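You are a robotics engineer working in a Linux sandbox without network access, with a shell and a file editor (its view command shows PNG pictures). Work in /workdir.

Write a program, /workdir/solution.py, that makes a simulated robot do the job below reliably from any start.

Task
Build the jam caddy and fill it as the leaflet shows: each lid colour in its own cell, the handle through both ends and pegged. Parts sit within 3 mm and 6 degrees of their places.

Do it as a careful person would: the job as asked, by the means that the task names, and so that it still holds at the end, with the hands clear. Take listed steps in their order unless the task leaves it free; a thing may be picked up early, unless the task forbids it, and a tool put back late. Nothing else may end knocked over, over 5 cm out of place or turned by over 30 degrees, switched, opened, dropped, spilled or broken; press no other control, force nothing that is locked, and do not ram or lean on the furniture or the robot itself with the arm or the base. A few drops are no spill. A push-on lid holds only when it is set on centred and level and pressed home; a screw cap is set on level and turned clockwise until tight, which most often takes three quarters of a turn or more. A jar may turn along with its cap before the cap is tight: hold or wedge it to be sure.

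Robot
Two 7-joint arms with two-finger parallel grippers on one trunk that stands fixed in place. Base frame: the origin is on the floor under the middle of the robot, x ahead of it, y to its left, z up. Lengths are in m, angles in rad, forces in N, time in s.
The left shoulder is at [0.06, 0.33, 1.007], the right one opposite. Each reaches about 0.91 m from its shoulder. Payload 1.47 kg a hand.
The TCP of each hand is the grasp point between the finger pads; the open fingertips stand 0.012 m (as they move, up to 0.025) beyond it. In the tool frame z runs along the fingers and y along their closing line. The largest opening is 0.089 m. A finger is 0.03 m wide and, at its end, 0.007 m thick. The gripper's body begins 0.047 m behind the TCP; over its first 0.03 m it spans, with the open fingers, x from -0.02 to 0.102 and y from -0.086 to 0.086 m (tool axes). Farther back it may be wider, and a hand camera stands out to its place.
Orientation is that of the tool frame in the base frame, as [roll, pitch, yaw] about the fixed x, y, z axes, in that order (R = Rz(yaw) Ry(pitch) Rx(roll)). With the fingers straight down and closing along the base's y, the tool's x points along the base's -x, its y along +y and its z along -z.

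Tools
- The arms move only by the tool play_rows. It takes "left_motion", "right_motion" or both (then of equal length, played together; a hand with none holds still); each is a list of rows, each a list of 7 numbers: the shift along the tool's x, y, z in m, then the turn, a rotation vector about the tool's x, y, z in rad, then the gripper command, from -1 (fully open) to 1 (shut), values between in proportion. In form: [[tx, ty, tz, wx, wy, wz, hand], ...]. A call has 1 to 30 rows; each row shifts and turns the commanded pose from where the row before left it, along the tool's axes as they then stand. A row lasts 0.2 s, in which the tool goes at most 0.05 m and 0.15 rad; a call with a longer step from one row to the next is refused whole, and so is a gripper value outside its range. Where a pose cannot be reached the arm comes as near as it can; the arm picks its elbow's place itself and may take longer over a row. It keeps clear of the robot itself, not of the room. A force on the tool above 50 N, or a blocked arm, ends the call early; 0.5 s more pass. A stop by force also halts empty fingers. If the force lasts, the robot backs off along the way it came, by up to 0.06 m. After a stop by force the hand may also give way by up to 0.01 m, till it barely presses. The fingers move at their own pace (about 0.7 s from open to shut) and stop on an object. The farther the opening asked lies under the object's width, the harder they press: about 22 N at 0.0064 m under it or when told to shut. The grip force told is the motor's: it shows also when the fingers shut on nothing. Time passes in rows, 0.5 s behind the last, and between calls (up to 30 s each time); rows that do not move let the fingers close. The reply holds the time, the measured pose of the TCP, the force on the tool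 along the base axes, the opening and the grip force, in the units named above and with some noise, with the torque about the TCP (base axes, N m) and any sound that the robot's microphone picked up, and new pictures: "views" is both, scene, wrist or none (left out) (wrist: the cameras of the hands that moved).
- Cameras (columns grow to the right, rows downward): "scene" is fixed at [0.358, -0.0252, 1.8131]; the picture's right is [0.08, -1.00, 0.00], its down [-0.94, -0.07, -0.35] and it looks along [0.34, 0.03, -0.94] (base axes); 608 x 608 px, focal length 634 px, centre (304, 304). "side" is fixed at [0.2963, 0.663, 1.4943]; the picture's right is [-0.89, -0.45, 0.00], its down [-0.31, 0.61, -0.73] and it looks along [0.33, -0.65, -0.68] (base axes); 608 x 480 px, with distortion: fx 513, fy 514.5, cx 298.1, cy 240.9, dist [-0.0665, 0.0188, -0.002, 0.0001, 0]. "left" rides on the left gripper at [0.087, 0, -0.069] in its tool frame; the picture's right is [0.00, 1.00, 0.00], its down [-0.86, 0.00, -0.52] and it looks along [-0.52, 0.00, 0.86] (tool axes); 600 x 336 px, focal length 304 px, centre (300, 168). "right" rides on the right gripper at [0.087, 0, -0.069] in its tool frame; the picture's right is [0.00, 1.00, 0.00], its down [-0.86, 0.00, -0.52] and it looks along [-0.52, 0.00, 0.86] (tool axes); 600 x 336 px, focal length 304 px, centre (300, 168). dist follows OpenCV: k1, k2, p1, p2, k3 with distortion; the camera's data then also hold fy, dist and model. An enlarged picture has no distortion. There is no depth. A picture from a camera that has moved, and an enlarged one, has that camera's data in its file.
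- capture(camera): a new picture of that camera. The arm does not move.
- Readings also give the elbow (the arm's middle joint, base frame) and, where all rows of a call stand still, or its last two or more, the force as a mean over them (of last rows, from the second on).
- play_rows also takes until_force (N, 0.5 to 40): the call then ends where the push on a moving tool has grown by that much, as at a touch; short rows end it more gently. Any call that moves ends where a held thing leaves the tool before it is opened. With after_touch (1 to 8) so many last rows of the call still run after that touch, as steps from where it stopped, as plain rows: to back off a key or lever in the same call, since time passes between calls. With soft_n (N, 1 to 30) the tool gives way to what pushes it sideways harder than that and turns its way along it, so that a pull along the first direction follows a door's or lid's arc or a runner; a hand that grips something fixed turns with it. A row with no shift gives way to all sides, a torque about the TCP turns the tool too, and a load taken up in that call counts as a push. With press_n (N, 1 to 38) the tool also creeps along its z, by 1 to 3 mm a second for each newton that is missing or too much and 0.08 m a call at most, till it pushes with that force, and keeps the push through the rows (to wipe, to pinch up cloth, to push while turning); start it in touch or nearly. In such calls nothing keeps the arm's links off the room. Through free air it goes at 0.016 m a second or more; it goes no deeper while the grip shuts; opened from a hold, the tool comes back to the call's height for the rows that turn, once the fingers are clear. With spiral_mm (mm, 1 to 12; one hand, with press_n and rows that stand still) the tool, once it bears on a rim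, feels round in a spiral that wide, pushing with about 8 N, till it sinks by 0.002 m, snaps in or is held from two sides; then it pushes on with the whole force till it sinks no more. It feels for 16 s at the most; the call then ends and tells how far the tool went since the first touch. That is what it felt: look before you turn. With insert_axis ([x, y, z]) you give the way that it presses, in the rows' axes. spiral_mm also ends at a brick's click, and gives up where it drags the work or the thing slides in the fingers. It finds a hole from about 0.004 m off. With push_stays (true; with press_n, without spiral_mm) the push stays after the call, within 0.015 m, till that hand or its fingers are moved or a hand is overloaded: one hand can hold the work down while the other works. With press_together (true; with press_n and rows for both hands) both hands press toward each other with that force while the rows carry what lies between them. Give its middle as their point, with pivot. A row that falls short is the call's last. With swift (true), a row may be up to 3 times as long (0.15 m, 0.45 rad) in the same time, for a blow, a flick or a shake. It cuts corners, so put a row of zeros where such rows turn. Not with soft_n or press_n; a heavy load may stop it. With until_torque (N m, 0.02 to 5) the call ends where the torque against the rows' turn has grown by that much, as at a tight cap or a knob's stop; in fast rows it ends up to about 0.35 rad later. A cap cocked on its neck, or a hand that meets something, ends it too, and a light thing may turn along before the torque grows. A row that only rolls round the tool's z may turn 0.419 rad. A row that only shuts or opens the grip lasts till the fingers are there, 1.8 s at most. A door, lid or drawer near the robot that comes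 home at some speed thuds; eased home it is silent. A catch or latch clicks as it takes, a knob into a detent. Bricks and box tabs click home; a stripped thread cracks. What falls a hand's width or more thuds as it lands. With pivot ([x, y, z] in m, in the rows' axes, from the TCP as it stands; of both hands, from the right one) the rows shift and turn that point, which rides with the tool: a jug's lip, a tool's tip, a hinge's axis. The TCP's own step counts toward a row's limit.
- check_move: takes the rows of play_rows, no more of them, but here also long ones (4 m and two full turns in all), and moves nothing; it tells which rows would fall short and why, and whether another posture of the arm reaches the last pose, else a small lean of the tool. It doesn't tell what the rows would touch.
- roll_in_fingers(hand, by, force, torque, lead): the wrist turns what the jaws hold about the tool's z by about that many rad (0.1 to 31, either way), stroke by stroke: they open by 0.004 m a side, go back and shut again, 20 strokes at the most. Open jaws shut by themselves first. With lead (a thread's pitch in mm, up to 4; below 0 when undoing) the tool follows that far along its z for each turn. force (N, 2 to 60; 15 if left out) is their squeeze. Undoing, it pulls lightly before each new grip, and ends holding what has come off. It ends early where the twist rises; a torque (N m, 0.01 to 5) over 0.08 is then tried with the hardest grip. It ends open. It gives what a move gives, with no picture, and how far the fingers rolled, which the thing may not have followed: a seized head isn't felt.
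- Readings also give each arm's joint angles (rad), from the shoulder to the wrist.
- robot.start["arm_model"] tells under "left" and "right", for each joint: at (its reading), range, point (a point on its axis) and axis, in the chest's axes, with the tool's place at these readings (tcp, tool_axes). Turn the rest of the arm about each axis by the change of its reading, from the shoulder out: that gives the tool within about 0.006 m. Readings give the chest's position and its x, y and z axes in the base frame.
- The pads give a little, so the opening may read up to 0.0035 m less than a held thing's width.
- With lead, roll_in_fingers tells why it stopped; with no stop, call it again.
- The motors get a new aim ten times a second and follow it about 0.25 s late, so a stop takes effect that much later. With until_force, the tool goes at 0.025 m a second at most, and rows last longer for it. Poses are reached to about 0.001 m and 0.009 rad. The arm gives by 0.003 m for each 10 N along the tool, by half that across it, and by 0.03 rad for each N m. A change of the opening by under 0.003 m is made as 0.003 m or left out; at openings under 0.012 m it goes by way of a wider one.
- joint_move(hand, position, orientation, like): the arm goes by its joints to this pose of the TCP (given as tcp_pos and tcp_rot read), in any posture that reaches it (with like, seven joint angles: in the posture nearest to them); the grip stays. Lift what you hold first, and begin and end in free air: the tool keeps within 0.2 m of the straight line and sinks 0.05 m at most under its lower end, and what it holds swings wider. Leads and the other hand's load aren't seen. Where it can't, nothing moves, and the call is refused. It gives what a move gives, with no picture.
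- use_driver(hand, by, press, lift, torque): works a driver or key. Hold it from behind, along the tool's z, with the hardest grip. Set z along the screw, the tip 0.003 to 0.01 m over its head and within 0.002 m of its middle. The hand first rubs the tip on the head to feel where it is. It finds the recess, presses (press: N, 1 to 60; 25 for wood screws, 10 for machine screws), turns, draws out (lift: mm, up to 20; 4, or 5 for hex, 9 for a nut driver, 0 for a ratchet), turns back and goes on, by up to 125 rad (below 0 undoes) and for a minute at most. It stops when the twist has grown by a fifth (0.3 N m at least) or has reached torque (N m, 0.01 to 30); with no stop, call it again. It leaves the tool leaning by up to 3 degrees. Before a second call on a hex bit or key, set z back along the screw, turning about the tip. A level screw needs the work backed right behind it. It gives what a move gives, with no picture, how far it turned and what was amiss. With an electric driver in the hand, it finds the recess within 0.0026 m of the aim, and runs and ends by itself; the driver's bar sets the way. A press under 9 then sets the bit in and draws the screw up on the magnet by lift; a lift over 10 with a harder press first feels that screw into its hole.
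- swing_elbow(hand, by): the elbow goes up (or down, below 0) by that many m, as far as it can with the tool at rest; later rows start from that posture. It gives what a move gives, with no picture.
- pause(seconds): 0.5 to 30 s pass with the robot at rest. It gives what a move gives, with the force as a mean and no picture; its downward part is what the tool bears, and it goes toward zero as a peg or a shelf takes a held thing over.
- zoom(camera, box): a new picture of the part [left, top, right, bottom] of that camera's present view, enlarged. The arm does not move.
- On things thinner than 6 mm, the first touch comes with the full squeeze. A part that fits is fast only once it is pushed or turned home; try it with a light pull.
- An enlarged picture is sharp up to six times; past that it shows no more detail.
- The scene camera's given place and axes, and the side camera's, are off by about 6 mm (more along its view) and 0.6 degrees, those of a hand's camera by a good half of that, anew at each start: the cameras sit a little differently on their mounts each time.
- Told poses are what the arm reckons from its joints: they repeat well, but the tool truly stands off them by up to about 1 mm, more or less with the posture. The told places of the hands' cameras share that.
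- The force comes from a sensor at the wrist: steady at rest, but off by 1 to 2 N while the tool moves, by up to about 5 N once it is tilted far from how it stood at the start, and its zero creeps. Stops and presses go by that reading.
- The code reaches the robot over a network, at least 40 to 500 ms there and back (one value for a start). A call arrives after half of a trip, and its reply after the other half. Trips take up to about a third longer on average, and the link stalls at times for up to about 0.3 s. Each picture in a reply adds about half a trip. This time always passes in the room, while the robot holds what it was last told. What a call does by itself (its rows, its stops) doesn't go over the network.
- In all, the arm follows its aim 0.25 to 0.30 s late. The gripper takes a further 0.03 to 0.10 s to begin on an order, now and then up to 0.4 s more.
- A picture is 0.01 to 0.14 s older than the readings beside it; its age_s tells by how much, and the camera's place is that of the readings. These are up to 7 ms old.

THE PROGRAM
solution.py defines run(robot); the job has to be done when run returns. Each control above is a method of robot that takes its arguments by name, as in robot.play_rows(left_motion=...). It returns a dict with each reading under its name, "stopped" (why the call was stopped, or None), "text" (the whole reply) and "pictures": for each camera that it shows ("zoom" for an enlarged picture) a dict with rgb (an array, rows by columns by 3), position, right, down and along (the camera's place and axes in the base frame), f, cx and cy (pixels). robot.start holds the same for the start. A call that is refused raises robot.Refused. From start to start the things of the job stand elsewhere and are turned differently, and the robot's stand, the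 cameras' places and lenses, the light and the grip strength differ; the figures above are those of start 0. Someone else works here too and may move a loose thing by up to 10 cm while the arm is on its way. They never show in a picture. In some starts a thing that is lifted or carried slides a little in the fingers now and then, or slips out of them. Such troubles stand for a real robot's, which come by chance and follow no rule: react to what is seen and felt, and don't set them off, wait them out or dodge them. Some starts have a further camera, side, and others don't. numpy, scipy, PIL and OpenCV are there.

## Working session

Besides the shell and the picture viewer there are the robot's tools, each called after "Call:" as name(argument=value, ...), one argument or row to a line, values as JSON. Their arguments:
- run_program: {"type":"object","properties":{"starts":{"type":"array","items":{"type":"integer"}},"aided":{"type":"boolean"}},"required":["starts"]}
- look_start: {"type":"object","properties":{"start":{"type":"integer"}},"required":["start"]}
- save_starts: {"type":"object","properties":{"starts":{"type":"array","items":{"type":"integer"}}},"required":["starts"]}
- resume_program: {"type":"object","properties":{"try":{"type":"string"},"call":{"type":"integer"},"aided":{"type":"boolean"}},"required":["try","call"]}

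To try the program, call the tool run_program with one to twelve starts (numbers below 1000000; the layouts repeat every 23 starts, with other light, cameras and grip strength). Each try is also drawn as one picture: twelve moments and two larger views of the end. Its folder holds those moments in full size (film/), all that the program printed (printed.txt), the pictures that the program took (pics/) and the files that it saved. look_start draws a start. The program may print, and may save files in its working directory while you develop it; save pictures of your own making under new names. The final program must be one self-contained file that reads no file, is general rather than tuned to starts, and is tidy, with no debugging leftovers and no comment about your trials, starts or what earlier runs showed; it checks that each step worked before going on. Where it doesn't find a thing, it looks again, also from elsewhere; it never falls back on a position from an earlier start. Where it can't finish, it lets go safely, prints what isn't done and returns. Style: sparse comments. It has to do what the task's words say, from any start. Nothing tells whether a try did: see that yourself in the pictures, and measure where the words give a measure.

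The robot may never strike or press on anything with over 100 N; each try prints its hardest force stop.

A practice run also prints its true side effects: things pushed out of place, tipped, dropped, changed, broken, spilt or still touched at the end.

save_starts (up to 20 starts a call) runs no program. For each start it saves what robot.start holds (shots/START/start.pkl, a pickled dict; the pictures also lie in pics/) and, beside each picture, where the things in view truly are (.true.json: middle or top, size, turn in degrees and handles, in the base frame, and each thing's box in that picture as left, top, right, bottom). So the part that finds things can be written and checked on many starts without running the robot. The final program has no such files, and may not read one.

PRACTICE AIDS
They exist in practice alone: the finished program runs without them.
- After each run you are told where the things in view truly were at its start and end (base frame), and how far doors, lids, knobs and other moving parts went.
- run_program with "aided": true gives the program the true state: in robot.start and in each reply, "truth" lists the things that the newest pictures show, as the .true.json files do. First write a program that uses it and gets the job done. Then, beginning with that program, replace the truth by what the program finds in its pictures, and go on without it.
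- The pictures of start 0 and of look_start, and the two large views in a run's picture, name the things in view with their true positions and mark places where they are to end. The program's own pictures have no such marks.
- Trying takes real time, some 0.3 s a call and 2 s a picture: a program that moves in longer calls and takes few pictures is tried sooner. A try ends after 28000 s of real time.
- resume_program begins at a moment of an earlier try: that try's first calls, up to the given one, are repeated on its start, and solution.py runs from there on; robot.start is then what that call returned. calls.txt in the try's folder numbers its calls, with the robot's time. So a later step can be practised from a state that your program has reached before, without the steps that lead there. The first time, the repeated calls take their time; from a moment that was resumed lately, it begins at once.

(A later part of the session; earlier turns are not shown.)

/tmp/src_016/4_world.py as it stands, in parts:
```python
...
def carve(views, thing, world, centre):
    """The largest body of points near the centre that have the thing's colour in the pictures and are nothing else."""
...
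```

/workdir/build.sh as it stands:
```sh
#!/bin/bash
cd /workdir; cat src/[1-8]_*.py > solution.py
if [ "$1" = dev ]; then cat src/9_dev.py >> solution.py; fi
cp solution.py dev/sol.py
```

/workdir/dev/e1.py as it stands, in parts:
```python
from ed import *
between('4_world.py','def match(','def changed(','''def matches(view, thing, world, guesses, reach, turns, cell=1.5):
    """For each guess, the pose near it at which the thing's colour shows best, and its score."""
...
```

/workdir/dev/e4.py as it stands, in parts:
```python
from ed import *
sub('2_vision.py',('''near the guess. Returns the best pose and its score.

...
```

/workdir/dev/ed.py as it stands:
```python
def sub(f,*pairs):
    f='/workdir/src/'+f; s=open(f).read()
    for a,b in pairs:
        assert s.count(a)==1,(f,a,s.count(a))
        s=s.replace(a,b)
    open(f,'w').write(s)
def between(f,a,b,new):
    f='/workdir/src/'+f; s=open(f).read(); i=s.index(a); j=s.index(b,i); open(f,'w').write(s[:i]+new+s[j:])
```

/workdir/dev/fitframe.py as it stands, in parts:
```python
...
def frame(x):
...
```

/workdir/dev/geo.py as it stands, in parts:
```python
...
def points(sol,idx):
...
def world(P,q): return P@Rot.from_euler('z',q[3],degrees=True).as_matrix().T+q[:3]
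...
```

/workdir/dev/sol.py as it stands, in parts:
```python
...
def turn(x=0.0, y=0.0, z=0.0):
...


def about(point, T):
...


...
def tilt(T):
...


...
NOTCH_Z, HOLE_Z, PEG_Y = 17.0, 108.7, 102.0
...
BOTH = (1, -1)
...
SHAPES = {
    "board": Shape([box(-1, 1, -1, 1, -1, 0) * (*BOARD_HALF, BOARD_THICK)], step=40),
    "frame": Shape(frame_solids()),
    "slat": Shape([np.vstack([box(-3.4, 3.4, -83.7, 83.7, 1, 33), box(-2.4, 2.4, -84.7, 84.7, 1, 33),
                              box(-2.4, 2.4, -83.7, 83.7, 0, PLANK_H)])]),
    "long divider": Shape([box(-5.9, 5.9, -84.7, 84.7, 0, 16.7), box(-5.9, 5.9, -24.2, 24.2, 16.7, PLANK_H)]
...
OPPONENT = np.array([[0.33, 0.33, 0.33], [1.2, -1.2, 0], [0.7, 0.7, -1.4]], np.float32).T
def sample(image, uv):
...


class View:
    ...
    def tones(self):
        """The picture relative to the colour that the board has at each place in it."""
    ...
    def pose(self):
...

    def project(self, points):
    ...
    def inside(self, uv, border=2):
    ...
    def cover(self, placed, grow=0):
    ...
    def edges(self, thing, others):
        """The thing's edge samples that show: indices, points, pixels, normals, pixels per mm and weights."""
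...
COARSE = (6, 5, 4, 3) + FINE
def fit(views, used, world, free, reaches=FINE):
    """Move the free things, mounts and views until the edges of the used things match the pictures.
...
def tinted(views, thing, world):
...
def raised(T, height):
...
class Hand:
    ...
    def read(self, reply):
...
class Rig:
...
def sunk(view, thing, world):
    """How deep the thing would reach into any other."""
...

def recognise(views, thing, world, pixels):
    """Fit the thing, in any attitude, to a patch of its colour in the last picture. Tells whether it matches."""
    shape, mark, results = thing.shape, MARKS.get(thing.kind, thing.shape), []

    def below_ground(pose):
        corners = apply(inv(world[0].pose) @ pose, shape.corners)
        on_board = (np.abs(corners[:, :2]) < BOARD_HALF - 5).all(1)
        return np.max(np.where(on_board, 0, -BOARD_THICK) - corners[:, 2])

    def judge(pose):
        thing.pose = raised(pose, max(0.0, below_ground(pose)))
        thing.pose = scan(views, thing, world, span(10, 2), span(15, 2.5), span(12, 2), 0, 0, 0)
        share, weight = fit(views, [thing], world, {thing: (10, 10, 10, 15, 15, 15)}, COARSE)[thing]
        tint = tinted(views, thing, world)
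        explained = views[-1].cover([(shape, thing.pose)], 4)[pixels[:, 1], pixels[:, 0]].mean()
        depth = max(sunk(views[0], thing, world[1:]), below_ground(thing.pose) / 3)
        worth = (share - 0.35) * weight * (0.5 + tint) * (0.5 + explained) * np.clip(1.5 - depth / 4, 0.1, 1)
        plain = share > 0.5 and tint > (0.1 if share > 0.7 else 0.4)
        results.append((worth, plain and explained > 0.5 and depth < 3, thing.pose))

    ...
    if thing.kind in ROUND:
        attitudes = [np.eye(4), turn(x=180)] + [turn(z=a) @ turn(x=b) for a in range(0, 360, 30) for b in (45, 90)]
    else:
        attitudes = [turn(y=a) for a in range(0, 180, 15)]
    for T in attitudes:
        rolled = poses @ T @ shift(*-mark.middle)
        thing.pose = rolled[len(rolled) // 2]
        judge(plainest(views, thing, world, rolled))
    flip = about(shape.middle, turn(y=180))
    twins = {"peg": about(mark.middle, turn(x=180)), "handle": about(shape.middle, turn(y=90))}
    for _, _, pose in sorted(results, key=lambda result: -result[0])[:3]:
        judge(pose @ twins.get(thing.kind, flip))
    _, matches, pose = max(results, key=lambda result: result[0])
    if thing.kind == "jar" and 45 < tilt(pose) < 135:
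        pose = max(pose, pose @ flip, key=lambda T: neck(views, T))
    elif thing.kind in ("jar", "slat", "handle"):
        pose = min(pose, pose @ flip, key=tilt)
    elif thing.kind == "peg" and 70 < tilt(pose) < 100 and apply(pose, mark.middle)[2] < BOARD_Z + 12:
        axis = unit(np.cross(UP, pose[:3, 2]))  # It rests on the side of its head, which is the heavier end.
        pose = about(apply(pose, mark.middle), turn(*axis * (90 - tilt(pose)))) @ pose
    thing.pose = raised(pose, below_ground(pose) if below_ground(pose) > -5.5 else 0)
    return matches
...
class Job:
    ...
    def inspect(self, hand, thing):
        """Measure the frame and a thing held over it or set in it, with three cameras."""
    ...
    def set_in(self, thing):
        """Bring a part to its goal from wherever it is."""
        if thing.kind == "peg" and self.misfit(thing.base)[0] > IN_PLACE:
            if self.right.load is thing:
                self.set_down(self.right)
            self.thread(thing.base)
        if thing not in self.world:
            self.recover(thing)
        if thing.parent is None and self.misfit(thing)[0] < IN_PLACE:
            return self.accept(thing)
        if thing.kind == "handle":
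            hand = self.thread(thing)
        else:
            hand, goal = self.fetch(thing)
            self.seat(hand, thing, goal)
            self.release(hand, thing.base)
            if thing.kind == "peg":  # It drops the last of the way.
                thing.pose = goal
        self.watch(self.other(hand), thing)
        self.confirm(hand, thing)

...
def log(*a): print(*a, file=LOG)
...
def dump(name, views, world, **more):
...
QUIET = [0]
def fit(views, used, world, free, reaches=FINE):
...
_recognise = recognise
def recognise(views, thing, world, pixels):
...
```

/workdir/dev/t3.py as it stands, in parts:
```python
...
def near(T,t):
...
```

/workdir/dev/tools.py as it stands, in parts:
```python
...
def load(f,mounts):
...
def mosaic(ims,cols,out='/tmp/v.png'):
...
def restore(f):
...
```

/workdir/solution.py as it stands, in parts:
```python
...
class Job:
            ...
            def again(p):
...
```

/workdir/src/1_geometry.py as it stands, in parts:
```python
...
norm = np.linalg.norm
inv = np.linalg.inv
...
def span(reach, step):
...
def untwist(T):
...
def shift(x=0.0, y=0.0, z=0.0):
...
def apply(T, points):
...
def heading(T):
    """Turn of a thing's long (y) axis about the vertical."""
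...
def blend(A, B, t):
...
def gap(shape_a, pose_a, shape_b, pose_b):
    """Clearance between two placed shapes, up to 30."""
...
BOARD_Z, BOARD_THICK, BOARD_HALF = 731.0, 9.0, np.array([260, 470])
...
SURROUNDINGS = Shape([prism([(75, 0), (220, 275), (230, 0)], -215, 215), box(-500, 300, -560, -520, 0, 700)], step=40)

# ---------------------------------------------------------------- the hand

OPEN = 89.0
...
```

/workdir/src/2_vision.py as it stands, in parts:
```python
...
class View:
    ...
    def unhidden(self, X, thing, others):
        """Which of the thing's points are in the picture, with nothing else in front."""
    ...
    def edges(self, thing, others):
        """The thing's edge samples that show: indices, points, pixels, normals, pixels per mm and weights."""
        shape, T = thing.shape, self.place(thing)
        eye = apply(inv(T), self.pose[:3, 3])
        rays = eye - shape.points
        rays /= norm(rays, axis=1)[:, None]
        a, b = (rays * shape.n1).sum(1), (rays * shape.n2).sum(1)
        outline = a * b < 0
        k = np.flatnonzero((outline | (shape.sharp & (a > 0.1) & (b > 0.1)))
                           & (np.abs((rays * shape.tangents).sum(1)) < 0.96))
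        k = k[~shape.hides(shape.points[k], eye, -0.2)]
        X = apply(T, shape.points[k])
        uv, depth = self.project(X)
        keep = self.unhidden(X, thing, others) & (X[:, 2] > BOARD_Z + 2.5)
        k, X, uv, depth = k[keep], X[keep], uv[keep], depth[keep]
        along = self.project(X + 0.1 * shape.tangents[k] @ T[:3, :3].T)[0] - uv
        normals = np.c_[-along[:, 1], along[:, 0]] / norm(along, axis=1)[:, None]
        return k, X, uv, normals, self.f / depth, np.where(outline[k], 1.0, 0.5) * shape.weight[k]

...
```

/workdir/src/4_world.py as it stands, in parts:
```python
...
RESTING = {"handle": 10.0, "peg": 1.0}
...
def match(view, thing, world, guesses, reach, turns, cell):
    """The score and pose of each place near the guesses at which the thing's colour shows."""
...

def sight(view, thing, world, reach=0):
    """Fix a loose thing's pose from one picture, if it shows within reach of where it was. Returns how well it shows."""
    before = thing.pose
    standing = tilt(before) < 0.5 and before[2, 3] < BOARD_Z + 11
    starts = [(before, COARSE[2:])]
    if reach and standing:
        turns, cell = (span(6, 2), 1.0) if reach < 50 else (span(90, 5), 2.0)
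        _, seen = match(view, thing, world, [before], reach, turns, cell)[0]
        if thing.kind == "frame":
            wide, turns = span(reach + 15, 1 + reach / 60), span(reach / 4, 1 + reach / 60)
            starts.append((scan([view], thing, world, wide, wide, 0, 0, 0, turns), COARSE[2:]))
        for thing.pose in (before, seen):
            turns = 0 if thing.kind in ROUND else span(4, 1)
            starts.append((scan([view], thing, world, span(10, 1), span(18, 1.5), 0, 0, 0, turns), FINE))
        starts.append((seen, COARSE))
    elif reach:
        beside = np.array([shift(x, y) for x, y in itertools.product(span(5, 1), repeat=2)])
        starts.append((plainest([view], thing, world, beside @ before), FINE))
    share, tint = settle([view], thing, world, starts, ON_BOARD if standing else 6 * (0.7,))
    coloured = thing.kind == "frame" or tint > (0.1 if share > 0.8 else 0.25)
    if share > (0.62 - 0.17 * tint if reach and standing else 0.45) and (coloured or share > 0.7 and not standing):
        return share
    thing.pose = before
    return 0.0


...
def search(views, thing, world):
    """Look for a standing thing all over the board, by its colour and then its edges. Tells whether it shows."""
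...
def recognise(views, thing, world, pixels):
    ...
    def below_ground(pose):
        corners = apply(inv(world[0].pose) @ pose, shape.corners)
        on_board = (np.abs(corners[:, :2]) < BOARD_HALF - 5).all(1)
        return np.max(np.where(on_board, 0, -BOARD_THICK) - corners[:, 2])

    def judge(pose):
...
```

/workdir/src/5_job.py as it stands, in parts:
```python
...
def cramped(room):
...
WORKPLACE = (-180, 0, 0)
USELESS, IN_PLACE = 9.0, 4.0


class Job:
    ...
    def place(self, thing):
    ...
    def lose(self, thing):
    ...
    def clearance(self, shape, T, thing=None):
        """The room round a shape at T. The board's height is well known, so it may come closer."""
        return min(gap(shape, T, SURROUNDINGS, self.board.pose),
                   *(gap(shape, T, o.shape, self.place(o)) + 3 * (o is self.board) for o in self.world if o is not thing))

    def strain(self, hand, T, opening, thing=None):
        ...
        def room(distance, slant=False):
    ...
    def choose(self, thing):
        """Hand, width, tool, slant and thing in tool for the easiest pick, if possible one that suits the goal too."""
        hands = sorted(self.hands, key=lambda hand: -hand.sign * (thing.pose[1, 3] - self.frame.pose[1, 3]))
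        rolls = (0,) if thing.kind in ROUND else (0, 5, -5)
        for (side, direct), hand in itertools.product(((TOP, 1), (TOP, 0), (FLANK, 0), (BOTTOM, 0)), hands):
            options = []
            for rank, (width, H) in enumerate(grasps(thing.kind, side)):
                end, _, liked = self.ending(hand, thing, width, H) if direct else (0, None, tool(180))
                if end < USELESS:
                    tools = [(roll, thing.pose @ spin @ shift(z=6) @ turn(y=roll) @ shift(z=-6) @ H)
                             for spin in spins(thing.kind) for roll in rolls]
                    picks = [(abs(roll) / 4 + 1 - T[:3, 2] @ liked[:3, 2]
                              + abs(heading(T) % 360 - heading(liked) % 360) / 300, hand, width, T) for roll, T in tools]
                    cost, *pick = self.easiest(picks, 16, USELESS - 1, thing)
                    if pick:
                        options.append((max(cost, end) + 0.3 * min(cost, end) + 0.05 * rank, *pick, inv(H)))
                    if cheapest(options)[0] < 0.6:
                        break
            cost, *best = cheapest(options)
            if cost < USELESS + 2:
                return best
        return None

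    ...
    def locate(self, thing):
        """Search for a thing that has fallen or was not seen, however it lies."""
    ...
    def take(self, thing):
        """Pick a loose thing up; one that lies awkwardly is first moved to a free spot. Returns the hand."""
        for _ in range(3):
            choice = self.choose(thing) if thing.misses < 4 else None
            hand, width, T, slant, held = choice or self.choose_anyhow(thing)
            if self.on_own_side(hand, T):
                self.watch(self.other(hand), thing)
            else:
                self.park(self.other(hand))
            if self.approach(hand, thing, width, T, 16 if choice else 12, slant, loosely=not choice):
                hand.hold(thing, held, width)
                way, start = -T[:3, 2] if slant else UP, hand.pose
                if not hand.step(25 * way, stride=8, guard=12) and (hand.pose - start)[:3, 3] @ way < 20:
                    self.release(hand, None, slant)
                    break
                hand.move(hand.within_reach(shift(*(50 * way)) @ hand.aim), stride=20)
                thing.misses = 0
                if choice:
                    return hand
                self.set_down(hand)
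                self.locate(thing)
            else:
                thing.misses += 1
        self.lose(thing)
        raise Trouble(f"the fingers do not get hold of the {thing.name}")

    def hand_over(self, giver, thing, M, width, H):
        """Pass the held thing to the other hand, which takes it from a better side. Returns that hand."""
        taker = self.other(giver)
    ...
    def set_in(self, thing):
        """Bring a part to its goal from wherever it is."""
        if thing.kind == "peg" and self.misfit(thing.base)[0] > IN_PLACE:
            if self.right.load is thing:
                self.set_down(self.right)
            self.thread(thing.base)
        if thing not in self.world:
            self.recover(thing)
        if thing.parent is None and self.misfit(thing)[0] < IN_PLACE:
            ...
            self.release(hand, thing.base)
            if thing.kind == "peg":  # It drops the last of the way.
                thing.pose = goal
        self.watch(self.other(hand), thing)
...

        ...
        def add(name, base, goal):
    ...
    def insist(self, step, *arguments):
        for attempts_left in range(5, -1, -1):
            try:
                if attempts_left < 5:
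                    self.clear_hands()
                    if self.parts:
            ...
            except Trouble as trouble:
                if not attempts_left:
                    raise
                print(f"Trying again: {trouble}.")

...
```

```bash
cd /workdir/dev && python - <<'E'
from ed import *
sub('2_vision.py',
("""        keep = self.unhidden(X, thing, others) & (X[:, 2] > BOARD_Z + 2.5)
""","""        keep = self.unhidden(X, thing, others) & (height_over(others[0], X) > 2.5)
"""),
('''        """The thing's edge samples that show: indices, points, pixels, normals, pixels per mm and weights."""''',
 '''        """The thing's edge samples that show: indices, points, pixels, normals, pixels per mm and weights."""'''))
sub('1_geometry.py',
("""# ---------------------------------------------------------------- the hand
""",'''
def height_over(board, points):
    """How high the points are over the board, or over the table beside it."""
    beside = (np.abs(apply(inv(board.pose), points)[:, :2]) > BOARD_HALF - 5).any(1)
    return points[:, 2] - BOARD_Z + BOARD_THICK * beside


# ---------------------------------------------------------------- the hand
'''))
sub('4_world.py',
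("""        corners = apply(inv(world[0].pose) @ pose, shape.corners)
        on_board = (np.abs(corners[:, :2]) < BOARD_HALF - 5).all(1)
        return np.max(np.where(on_board, 0, -BOARD_THICK) - corners[:, 2])
""","""        return -height_over(world[0], apply(pose, shape.corners)).min()
"""))
E
grep -n "board.pose\b.*=\|board.pose =" ../src/5_job.py | head; cat > cases2.py <<'E'
from tools import *
import glob,re,os
C=[]
for d in sorted(glob.glob('/workdir/runs/0[2-4]*_start*')):
    if not os.path.exists(d+'/log.txt'): continue
    L=open(d+'/log.txt').read().split('\n'); seen=set()
    for i,l in enumerate(L):
        m=re.match(r' carve(\d+) (.*) (scene|left|right) \d+px -> (\w+) middle \[(.*?)\] h(\S+) t(\S+)',l)
        if m and L[i-1].startswith('  truth [('):
            f=f'{d}/carve{int(m[1]):03d}.pkl'
            if not os.path.exists(f) or os.path.getsize(f)<1000: continue
            T=eval(L[i-1][8:]); c=np.array(m[5].split(),float)
            t=min(T,key=lambda t:norm(np.array(t[0])*1000-c)); p=np.array(t[0])*1000
            key=(m[2],tuple(p.round()))
            if norm(p-c)<30 and key not in seen:
                seen.add(key); C.append((f,m[2],p,t[1],t[2],m[4],c,float(m[7])))
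pickle.dump(C,open('cases2.pkl','wb'))
import collections
print(len(C),collections.Counter((c[1].split()[-1] if 'jar' in c[1] else c[1]) for c in C),collections.Counter(c[0].split('/')[3][:3] for c in C))
print([ (c[0][14:],c[1],c[2].round()) for c in C if c[2][0]<545 or c[2][2]<732])
E
python cases2.py
```

```text
326:        _, self.board.pose = match(self.rig.look("scene"), self.board, [], [self.board.pose], 150, span(8, 1), 3.0)[0]
368:        mount.pose, self.board.pose = inv(view.told) @ error @ view.pose, error @ self.board.pose
151 Counter({'peg': 72, 'jar': 31, 'short divider': 15, 'long divider': 14, 'slat': 10, 'handle': 9}) Counter({'023': 63, '026': 30, '020': 13, '044': 12, '021': 8, '022': 8, '042': 7, '027': 3, '024': 2, '028': 2, '029': 2, '043': 1})
[('023_start28/carve257.pkl', 'green jar', array([ 536., -243.,  754.])), ('023_start33/carve232.pkl', 'peg', array([ 488., -158.,  729.])), ('023_start34/carve183.pkl', 'green jar', array([ 523., -277.,  754.])), ('044_start219/carve084.pkl', 'slat', array([539., 279., 733.])), ('044_start219/carve098.pkl', 'slat', array([532., 274., 732.]))]
```

```bash
cd /workdir/dev && python - <<'E'
from ed import *
sub('1_geometry.py',
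('''def height_over(board, points):
    """How high the points are over the board, or over the table beside it."""
    beside = (np.abs(apply(inv(board.pose), points)[:, :2]) > BOARD_HALF - 5).any(1)
''','''def height_over(board, points, margin):
    """How high the points are over the board, widened by the margin, or over the table beside it."""
    beside = (np.abs(apply(inv(board.pose), points)[:, :2]) > BOARD_HALF + margin).any(1)
'''))
sub('2_vision.py',("height_over(others[0], X) > 2.5","height_over(others[0], X, 5) > 2.5"))
sub('4_world.py',("apply(pose, shape.corners)).min()","apply(pose, shape.corners), -5).min()"))
E
cd .. && ./build.sh dev && cd dev && cat > t98.py <<'E'
from tools import *
import sol,inspect; sol.QUIET[0]=9
from multiprocessing import Pool
C=pickle.load(open('cases2.pkl','rb'))
src=inspect.getsource(sol._recognise).replace("results.append((worth,","P0=thing.pose; thing.pose=raised(P0,3.5); w2=sum(v.edges(thing,world)[-1].sum() for v in views); thing.pose=P0; REC.append((share,weight,w2,tint,explained,depth,-below_ground(P0),P0)); results.append((worth,")
sol.REC=[]; exec(src,sol.__dict__)
def one(i):
    try:
        f=C[i][0]; V,U,W,free,re=restore(f); t=U[0]; d=pickle.load(open(f,'rb')); sol.REC.clear()
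        ok=sol.recognise(V,t,W[:-1],d['pixels'])
        return i,ok,t.pose,t.kind,list(sol.REC)
    except Exception as e: return i,None,None,str(e),[]
idx=[i for i,c in enumerate(C) if c[1]!='peg' and 'jar' not in c[1] or i%3==0 or c[2][0]<545]
t0=time.time()
with Pool(2) as P: R=list(P.imap(one,idx))
pickle.dump(R,open('rec98.pkl','wb')); print(len(R),time.time()-t0,[r[3] for r in R if r[1] is None])
E
OMP_NUM_THREADS=1 timeout 570 python t98.py
```

```text
83 390.8950402736664 []
```

```bash
cd /workdir/dev && cat > t99.py <<'E'
from tools import *
C=pickle.load(open('cases2.pkl','rb')); R=pickle.load(open('rec98.pkl','rb'))
def err(c,kind,P):
    e=norm(apply(P,SHAPES[kind].middle)-c[2]); a=tilt(P); b=c[4]
    return e,min(abs(a-b),abs(180-a-b))
F={'old':lambda s,w,w2,ti,ex,d,h:(s-.35)*w*(.5+ti)*(.5+ex)*np.clip(1.5-d/4,.1,1),
   'w2':lambda s,w,w2,ti,ex,d,h:(s-.35)*w2*(.5+ti)*(.5+ex)*np.clip(1.5-d/4,.1,1),
   'sqrt':lambda s,w,w2,ti,ex,d,h:(s-.35)*w**.5*(.5+ti)*(.5+ex)*np.clip(1.5-d/4,.1,1),
   'w2sq':lambda s,w,w2,ti,ex,d,h:(s-.35)*w2**.5*(.5+ti)*(.5+ex)*np.clip(1.5-d/4,.1,1)}
tot={k:0 for k in F}
for i,ok,P,kind,rec in R:
    if not rec: print(i,'none'); continue
    E={k:err(C[i],kind,max(rec,key=lambda r:f(*r[:7]))[7]) for k,f in F.items()}
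    best=min((err(C[i],kind,r[7]) for r in rec),key=lambda e:e[0]+e[1]/3)
    bad={k:e[0]>3.5 or e[1]>7 for k,e in E.items()}
    for k in F: tot[k]+=bad[k]
    if any(bad.values()) or not ok: print(i,C[i][0][14:-4],kind,ok,C[i][5],'t',C[i][4],' '.join(f'{k}:{e[0]:.0f}/{e[1]:.0f}' for k,e in E.items()),f'best {best[0]:.0f}/{best[1]:.0f}')
print(tot)
E
python t99.py
```

```text
22 none
24 022_start83/carve172 handle True True t 0 old:2/1 w2:2/1 sqrt:2/1 w2sq:2/88 best 2/1
27 022_start97/carve111 jar True True t 90 old:1/8 w2:1/8 sqrt:1/8 w2sq:1/8 best 2/0
38 023_start25/carve182 handle True True t 0 old:3/4 w2:3/4 sqrt:3/86 w2sq:3/86 best 3/4
51 023_start28/carve282 handle True True t 3 old:1/1 w2:1/1 sqrt:1/85 w2sq:1/85 best 1/1
114 026_start122/carve197 peg True True t 90 old:2/7 w2:2/7 sqrt:2/7 w2sq:2/7 best 2/4
138 043_start199/carve035 handle True True t 180 old:2/88 w2:2/88 sqrt:2/88 w2sq:2/88 best 2/3
146 044_start219/carve051 slat True True t 90 old:3/14 w2:1/0 sqrt:3/14 w2sq:1/0 best 1/0
{'old': np.int64(4), 'w2': np.int64(3), 'sqrt': np.int64(6), 'w2sq': np.int64(6)}
```

```bash
cd /workdir/dev && cat ../runs/043_start199/printed.txt | head; cat > t100.py <<'E'
from tools import *
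import sol; sol.QUIET[0]=9
C=pickle.load(open('cases2.pkl','rb')); R=pickle.load(open('rec98.pkl','rb'))
def holes(views,bar,world,pose):
    """How plainly the handle's holes show on the face that is on top at this pose."""
    out=[]
    for y in (PEG_Y,-PEG_Y):
        X=apply(pose,[(x,y+d,8+8*np.sign(pose[2,2])) for d,x in ((0,0),(-1.5,0),(1.5,0),(0,1.5),(0,-1.5),(-7,0),(7,0),(-9,0),(9,0))])
        for view in views:
            if view.unhidden(X,bar,world).all():
                s=np.log(sample(view.image,view.project(X[None])[0])[0]+8)
                out.append(norm((s[:5]-s[5:].mean(0))@OPPONENT,axis=1).mean())
    return np.round(out,2)
ims=[]
for i,ok,P,kind,rec in R:
    if kind=='handle':
        V,U,W,free,re=restore(C[i][0]); t=U[0]
        print(i,ok,'truth',C[i][4],'est',round(tilt(P)))
        for T in (P,P@about(t.shape.middle,turn(y=90))):
            print('   ',round(tilt(T)),holes(V,t,W[:-1],T))
        t.pose=P
        v=V[1]; uv=v.project(apply(P,t.shape.corners))[0]; c=uv.mean(0)
        M=np.array([[1.2,0,210-1.2*c[0]],[0,1.2,170-1.2*c[1]]]); ims.append(cv2.warpAffine(v.rgb,M,(420,340),flags=cv2.INTER_CUBIC))
mosaic(ims,3)
E
python t100.py
```

```text
Trying again: the handle has slipped from the fingers.
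The caddy is built and filled.
24 True truth 0 est 1
    1 [1.49 0.87 1.79 1.28 0.93 1.11 1.55 1.29 1.03]
    89 [0.1  0.02 0.08 0.03 0.07 0.02 0.03 0.04 0.04]
38 True truth 0 est 4
    4 [0.63 1.43 1.28 1.7  1.32 1.78 1.42 1.5 ]
    86 [0.05 0.05 0.03 0.13 0.1  0.04 0.04 0.09]
51 True truth 3 est 4
    4 [1.51 1.06 1.81 1.43 1.03 1.13 1.53 1.39]
    92 [0.05 0.05 0.07 0.06 0.06 0.05 0.04 0.07]
52 True truth 3 est 7
    7 [1.18 1.21 1.8  1.48 1.06 1.15 1.46 1.34]
    95 [0.08 0.06 0.03 0.03 0.1  0.06 0.05 0.09]
91 True truth 0 est 0
    0 [1.37 1.25 1.6  1.35 1.36 1.23 1.16 1.18 1.44]
    90 [0.07 0.08 0.08 0.01 0.07 0.05 0.05 0.08 0.06]
117 True truth 0 est 4
    4 [1.8  0.95 1.97 1.42 1.59 1.33 1.61 1.77 0.95]
    94 [0.1  0.06 0.16 0.03 0.07 0.03 0.14 0.05 0.11]
125 True truth 90 est 89
    89 [0.77 0.05 0.13 0.43 0.14 0.04 0.42]
    1 [0.04 0.03 0.02 0.04 0.07 0.06 0.06]
126 True truth 90 est 89
    89 [0.13 0.04 0.08 0.51 0.07 0.4  0.02 0.06 0.56 0.04]
    1 [0.08 0.12 0.05 0.03 0.04 0.06 0.03 0.04 0.05]
138 True truth 180 est 88
    88 [0.1  0.04 0.03 0.1  0.03 0.16 0.12]
    2 [1.75 1.77 1.44 1.44 1.03 1.   1.15]
```

View /tmp/v.png

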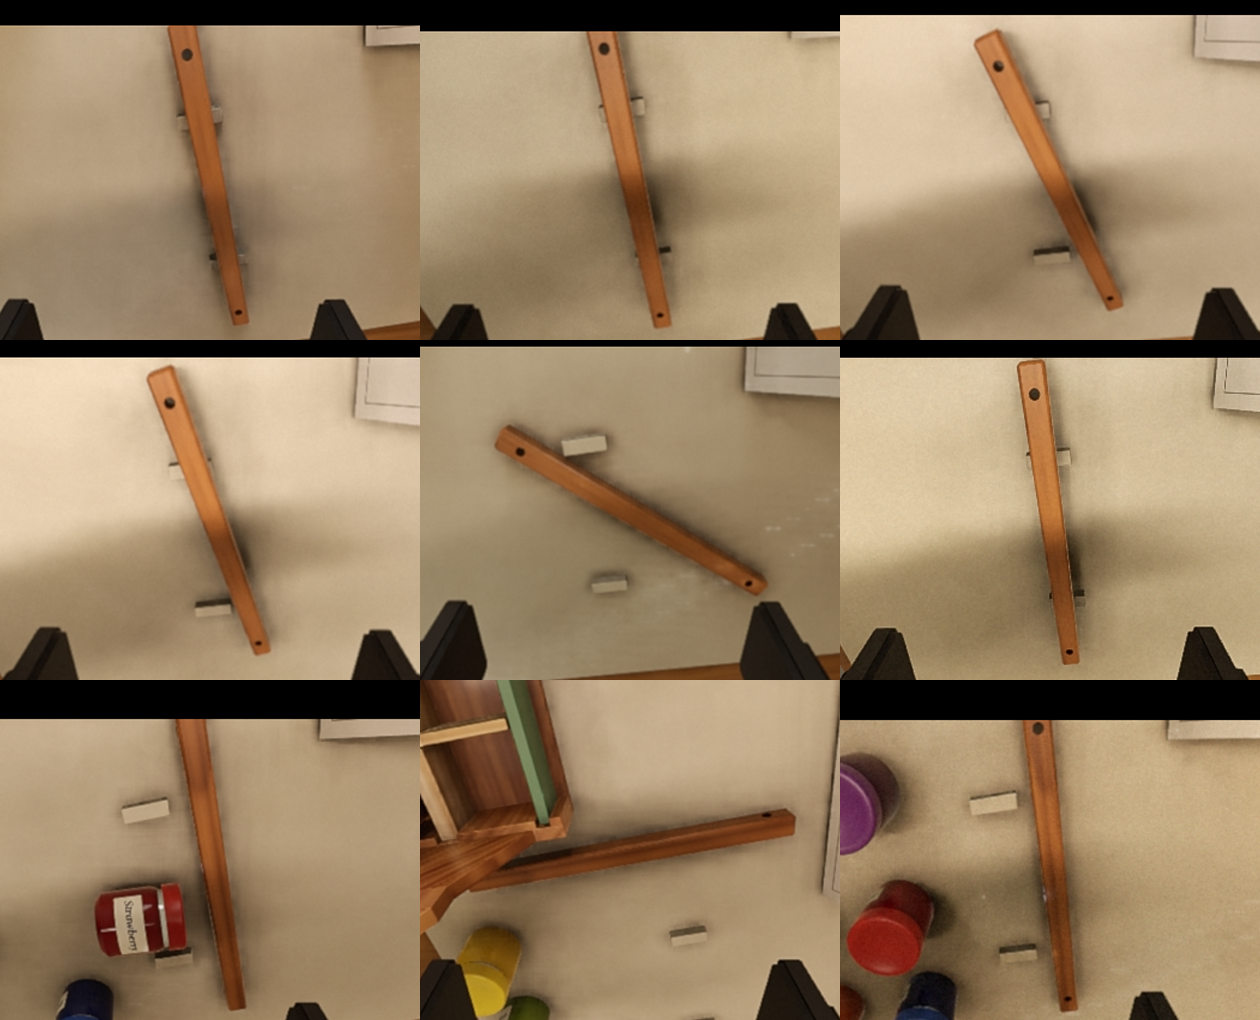

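```bash
cd /workdir/dev && python - <<'E'
from ed import *
sub('4_world.py',
('''def recognise(views''','''def holes(views, pose):
    """How plainly the handle's holes show, dark against the wood on either side."""
    total = 0
    for view in views:
        face = 16 * (apply(inv(pose), view.pose[:3, 3])[2] > 8)
        uv = view.project(apply(pose, [[(0, s * PEG_Y + y, face) for y in (0, -8, 8)] for s in BOTH]))[0]
        light = sample(view.tones[..., 0], uv)
        total += view.inside(uv).all(1) @ (1 - light[:, 0] / light[:, 1:].min(1)).clip(0)
    return total


def recognise(views'''),
("""        share, weight = fit(views, [thing], world, {thing: (10, 10, 10, 15, 15, 15)}, COARSE)[thing]
        tint = tinted(views, thing, world)
        explained = views[-1].cover([(shape, thing.pose)], 4)[pixels[:, 1], pixels[:, 0]].mean()
        depth = max(sunk(views[0], thing, world[1:]), below_ground(thing.pose) / 3)
""","""        share, _ = fit(views, [thing], world, {thing: (10, 10, 10, 15, 15, 15)}, COARSE)[thing]
        pose, tint = thing.pose, tinted(views, thing, world)
        explained = views[-1].cover([(shape, pose)], 4)[pixels[:, 1], pixels[:, 0]].mean()
        depth = max(sunk(views[0], thing, world[1:]), below_ground(pose) / 3)
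        thing.pose = raised(pose, 3.5)  # So that its edges on the ground count too.
        weight = sum(view.edges(thing, world)[-1].sum() for view in views)
"""),
("plain and explained > 0.5 and depth < 3, thing.pose))","plain and explained > 0.5 and depth < 3, pose))"),
("""    flip = about(shape.middle, turn(y=180))
    twins = {"peg": about(mark.middle, turn(x=180)), "handle": about(shape.middle, turn(y=90))}
""","""    flip = about((mark if thing.kind == "peg" else shape).middle, turn(y=180))
"""),
("judge(pose @ twins.get(thing.kind, flip))","judge(pose @ flip)"),
("""    if thing.kind == "jar" and 45 < tilt(pose) < 135:
""","""    if thing.kind == "handle":
        pose = max(pose, pose @ about(shape.middle, turn(y=90)), key=lambda T: holes(views, T))
    if thing.kind == "jar" and 45 < tilt(pose) < 135:
"""))
E
cd .. && ./build.sh dev && cd dev && cat > t101.py <<'E'
from tools import *
import sol; sol.QUIET[0]=9
from multiprocessing import Pool
C=pickle.load(open('cases2.pkl','rb'))
def one(i):
    c=C[i]; V,U,W,free,re=restore(c[0]); t=U[0]; d=pickle.load(open(c[0],'rb'))
    ok=sol._recognise(V,t,W[:-1],d['pixels']); P=t.pose
    e=norm(apply(P,t.shape.middle)-c[2]); a=tilt(P); b=c[4]; r=min(abs(a-b),abs(180-a-b)) if t.kind in('slat','handle') else abs(a-b)
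    x=f' holes {holes(V,P):.2f} vs {holes(V,P@about(t.shape.middle,turn(y=90))):.2f}' if t.kind=='handle' else ''
    return (e>3.5 or r>7 or not ok or bool(x)),f'{i} {c[0][14:-4]} {t.kind} {ok}/{c[5]} err {e:.1f} tilt {a:.0f}/{b} was {c[7]:.0f}'+x
idx=[i for i,c in enumerate(C) if eval(sys.argv[1])]
with Pool(2) as P:
    for show,s in P.imap(one,idx):
        if show: print(s,flush=True)
print(len(idx))
E
OMP_NUM_THREADS=1 timeout 570 python t101.py "c[1] in ('handle','slat') or c[2][0]<545 or (c[1]=='peg' and i%3==1)"
```

```text
24 022_start83/carve172 handle True/True err 1.5 tilt 1/0 was 1 holes 6.57 vs 0.09
38 023_start25/carve182 handle True/True err 2.7 tilt 4/0 was 4 holes 5.94 vs 0.08
46 023_start27/carve222 peg True/True err 9.5 tilt 64/91 was 64
51 023_start28/carve282 handle True/True err 1.0 tilt 4/3 was 4 holes 5.72 vs 0.04
52 023_start28/carve292 handle True/True err 1.4 tilt 7/3 was 7 holes 5.63 vs 0.04
91 023_start34/carve207 handle True/True err 1.0 tilt 0/0 was 0 holes 6.81 vs 0.18
117 026_start123/carve172 handle True/True err 2.5 tilt 4/0 was 4 holes 6.99 vs 0.04
125 027_start125/carve018 handle True/True err 1.8 tilt 89/90 was 89 holes 1.07 vs 0.03
126 027_start125/carve041 handle True/True err 1.2 tilt 89/90 was 88 holes 1.78 vs 0.02
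138 043_start199/carve035 handle True/True err 1.3 tilt 2/180 was 2 holes 5.33 vs 0.14
49
```

```bash
cd /workdir/dev && python - <<'E'
from ed import *
sub('4_world.py',
('''def sight(view, thing, world, reach=0):''','''def stands(pose):
    return tilt(pose) < 0.5 and pose[2, 3] < BOARD_Z + 11


def sight(view, thing, world, reach=0):'''),
("""    before = thing.pose
    standing = tilt(before) < 0.5 and before[2, 3] < BOARD_Z + 11
""","""    before, standing = thing.pose, stands(thing.pose)
"""))
sub('5_job.py',
("""                thing.misses += 1
        self.lose(thing)
""","""                thing.misses += 1
                if not stands(thing.pose):
                    self.lose(thing)
                    self.locate(thing)
        self.lose(thing)
"""),
("""            if thing.kind == "peg":  # It drops the last of the way.
""","""            if thing.kind == "peg":  # Once let go, it rights itself in its hole.
"""),
("""        for attempts_left in range(5, -1, -1):
            try:
                if attempts_left < 5:
""","""        \"\"\"Do a step; after any trouble, clear the hands, look at the frame, and try it again.\"\"\"
        for attempt in range(1, ATTEMPTS + 1):
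            try:
                if attempt > 1:
"""),
("                if not attempts_left:\n","                if attempt == ATTEMPTS:\n"),
("USELESS, IN_PLACE = 9.0, 4.0\n","USELESS, IN_PLACE, ATTEMPTS = 9.0, 4.0, 8\n"))
E
cd .. && mv dev/drops.json dev/drops.044.json && ./build.sh && wc solution.py && awk 'length>120' solution.py | wc -l && awk '{ if (length>m) m=length } END {print m}' solution.py; python -m pyflakes solution.py 2>&1 | head; python - <<'E'
import ast,re
s=open('/workdir/solution.py').read(); t=ast.parse(s)
names=set()
for n in ast.walk(t):
    if isinstance(n,(ast.FunctionDef,ast.ClassDef)): names.add(n.name)
    if isinstance(n,ast.Name) and isinstance(n.ctx,ast.Store): names.add(n.id)
    if isinstance(n,ast.Attribute) and isinstance(n.ctx,ast.Store): names.add(n.attr)
    if isinstance(n,ast.alias): names.add(n.asname or n.name)
print([n for n in names if len(re.findall(r'\b'+re.escape(n)+r'\b',s))<2])
print([l for l in s.split('\n') if re.search(r'open\(|pickle|truth|debug|TODO|trial',l)])
E
grep -n "^def run\|^class\|^# ---" solution.py; awk 'length>120 {print NR": "length}' solution.py | tr '\n' ' '
```

```text
  2010  12399 100504 solution.py
10
123
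python3.13: No module named pyflakes
[]
[]
11:# ---------------------------------------------------------------- poses (4 x 4)
75:# ---------------------------------------------------------------- shapes
90:class Shape:
227:# ---------------------------------------------------------------- the hand
264:class Thing:
275:# ---------------------------------------------------------------- pictures
292:class View:
446:class Mount:
622:# ---------------------------------------------------------------- the robot
627:class Trouble(Exception):
666:class Hand:
793:class Rig:
831:# ---------------------------------------------------------------- what stands where
1062:# ---------------------------------------------------------------- grasps
1112:# ---------------------------------------------------------------- the job
1129:class Job:
2009:def run(robot):
54: 121 731: 122 873: 121 924: 121 1169: 122 1187: 123 1191: 121 1206: 122 1239: 121 1270: 121 
```

```bash
cd /workdir && for n in 54 731 873 924 1169 1187 1191 1206 1239 1270; do sed -n "${n}p" solution.py; done
```

```text
    return np.asarray(points, float) @ T[..., :3, :3].swapaxes(-1, -2) + (T[:3, 3] if T.ndim == 2 else T[:, None, :3, 3])
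        passed = [blend(A, B, t) for A, B in zip(path, path[1:]) for t in np.linspace(0, 1, 41)] if stopped else path[-1:]
    """Fix a loose thing's pose from one picture, if it shows within reach of where it was. Returns how well it shows."""
    tiles = [world[0].pose @ shift(x, y, RESTING.get(thing.kind, 0)) for x in (-190, -50) for y in range(-420, 421, 140)]
                   *(gap(shape, T, o.shape, self.place(o)) + 3 * (o is self.board) for o in self.world if o is not thing))
        return min((max(0, cramped(min(room(d, slant) for d in range(15, 140, 15))) - cramped(room(0))) + slant / 2, slant)
        """The cheapest (cost, hand, width, tool) under the limit, with strain and way down counted in, and its slant."""
        aside = hand.sign * (70 if thing.kind == "short divider" else np.clip(1.4 * thing.goal[1, 3] * hand.sign, 0, 140))
                              + abs(heading(T) % 360 - heading(liked) % 360) / 300, hand, width, T) for roll, T in tools]
                    cost = (abs(offset) / 30 + (height - near[:, 2].min()) / 5 + min(2, (lean / 30) ** 2) + abs(roll) / 8
```

```bash
cd /workdir/dev && python - <<'E'
from ed import *
sub('1_geometry.py',
("""    return np.asarray(points, float) @ T[..., :3, :3].swapaxes(-1, -2) + (T[:3, 3] if T.ndim == 2 else T[:, None, :3, 3])
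""","""    origin = T[:3, 3] if T.ndim == 2 else T[:, None, :3, 3]
    return np.asarray(points, float) @ T[..., :3, :3].swapaxes(-1, -2) + origin
"""))
sub('3_arm.py',
("""        passed = [blend(A, B, t) for A, B in zip(path, path[1:]) for t in np.linspace(0, 1, 41)] if stopped else path[-1:]
        aim = min(passed, key=lambda T: norm(untwist(inv(T) @ self.pose)))
""","""        passed = (blend(A, B, t) for A, B in zip(path, path[1:]) for t in np.linspace(0, 1, 41))
        aim = min(passed, key=lambda T: norm(untwist(inv(T) @ self.pose))) if stopped else path[-1]
"""))
sub('4_world.py',
("if it shows within reach of where it was. Returns how well it shows.","if it is within reach of where it was. Returns how well it shows."),
("""    tiles = [world[0].pose @ shift(x, y, RESTING.get(thing.kind, 0)) for x in (-190, -50) for y in range(-420, 421, 140)]
""","""    tiles = [world[0].pose @ shift(x, y, RESTING.get(thing.kind, 0)) for x in (-190, -50) for y in span(420, 140)]
"""))
sub('5_job.py',
("""        return min(gap(shape, T, SURROUNDINGS, self.board.pose),
                   *(gap(shape, T, o.shape, self.place(o)) + 3 * (o is self.board) for o in self.world if o is not thing))
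""","""        gaps = [gap(shape, T, o.shape, self.place(o)) + 3 * (o is self.board) for o in self.world if o is not thing]
        return min(gap(shape, T, SURROUNDINGS, self.board.pose), *gaps)
"""),
("""        return min((max(0, cramped(min(room(d, slant) for d in range(15, 140, 15))) - cramped(room(0))) + slant / 2, slant)
                   for slant in (False, True))
""","""        rooms = {slant: min(room(distance, slant) for distance in range(15, 140, 15)) for slant in (False, True)}
        return min((max(0, cramped(least) - cramped(room(0))) + slant / 2, slant) for slant, least in rooms.items())
"""),
("under the limit, with strain and way down counted in, and its slant.","under the limit, counting strain and way down, and its slant."),
("""        aside = hand.sign * (70 if thing.kind == "short divider" else np.clip(1.4 * thing.goal[1, 3] * hand.sign, 0, 140))
        middle = self.frame.pose[:3, 3]
""","""        outward = 70 if thing.kind == "short divider" else np.clip(1.4 * thing.goal[1, 3] * hand.sign, 0, 140)
        middle, aside = self.frame.pose[:3, 3], hand.sign * outward
"""),
("""                    picks = [(abs(roll) / 4 + 1 - T[:3, 2] @ liked[:3, 2]
                              + abs(heading(T) % 360 - heading(liked) % 360) / 300, hand, width, T) for roll, T in tools]
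""","""                    picks = [(abs(roll) / 4 + 1 - T[:3, 2] @ liked[:3, 2]
                              + abs(heading(T) % 360 - heading(liked) % 360) / 300, hand, width, T)
                             for roll, T in tools]
"""),
("""                    cost = (abs(offset) / 30 + (height - near[:, 2].min()) / 5 + min(2, (lean / 30) ** 2) + abs(roll) / 8
                            + min(spin % 180, -spin % 180) / 45 + 2 * (np.ptp(touched) - width) ** 2)
""","""                    cost = (abs(offset) / 30 + (height - near[:, 2].min()) / 5 + min(2, (lean / 30) ** 2)
                            + abs(roll) / 8 + min(spin % 180, -spin % 180) / 45 + 2 * (np.ptp(touched) - width) ** 2)
"""))
E
cd .. && ./build.sh && awk 'length>120 {print NR": "length}' solution.py; python -c "
import solution as s; print(s.span(420,140))"
```

```text
[-420 -280 -140    0  140  280  420]
```

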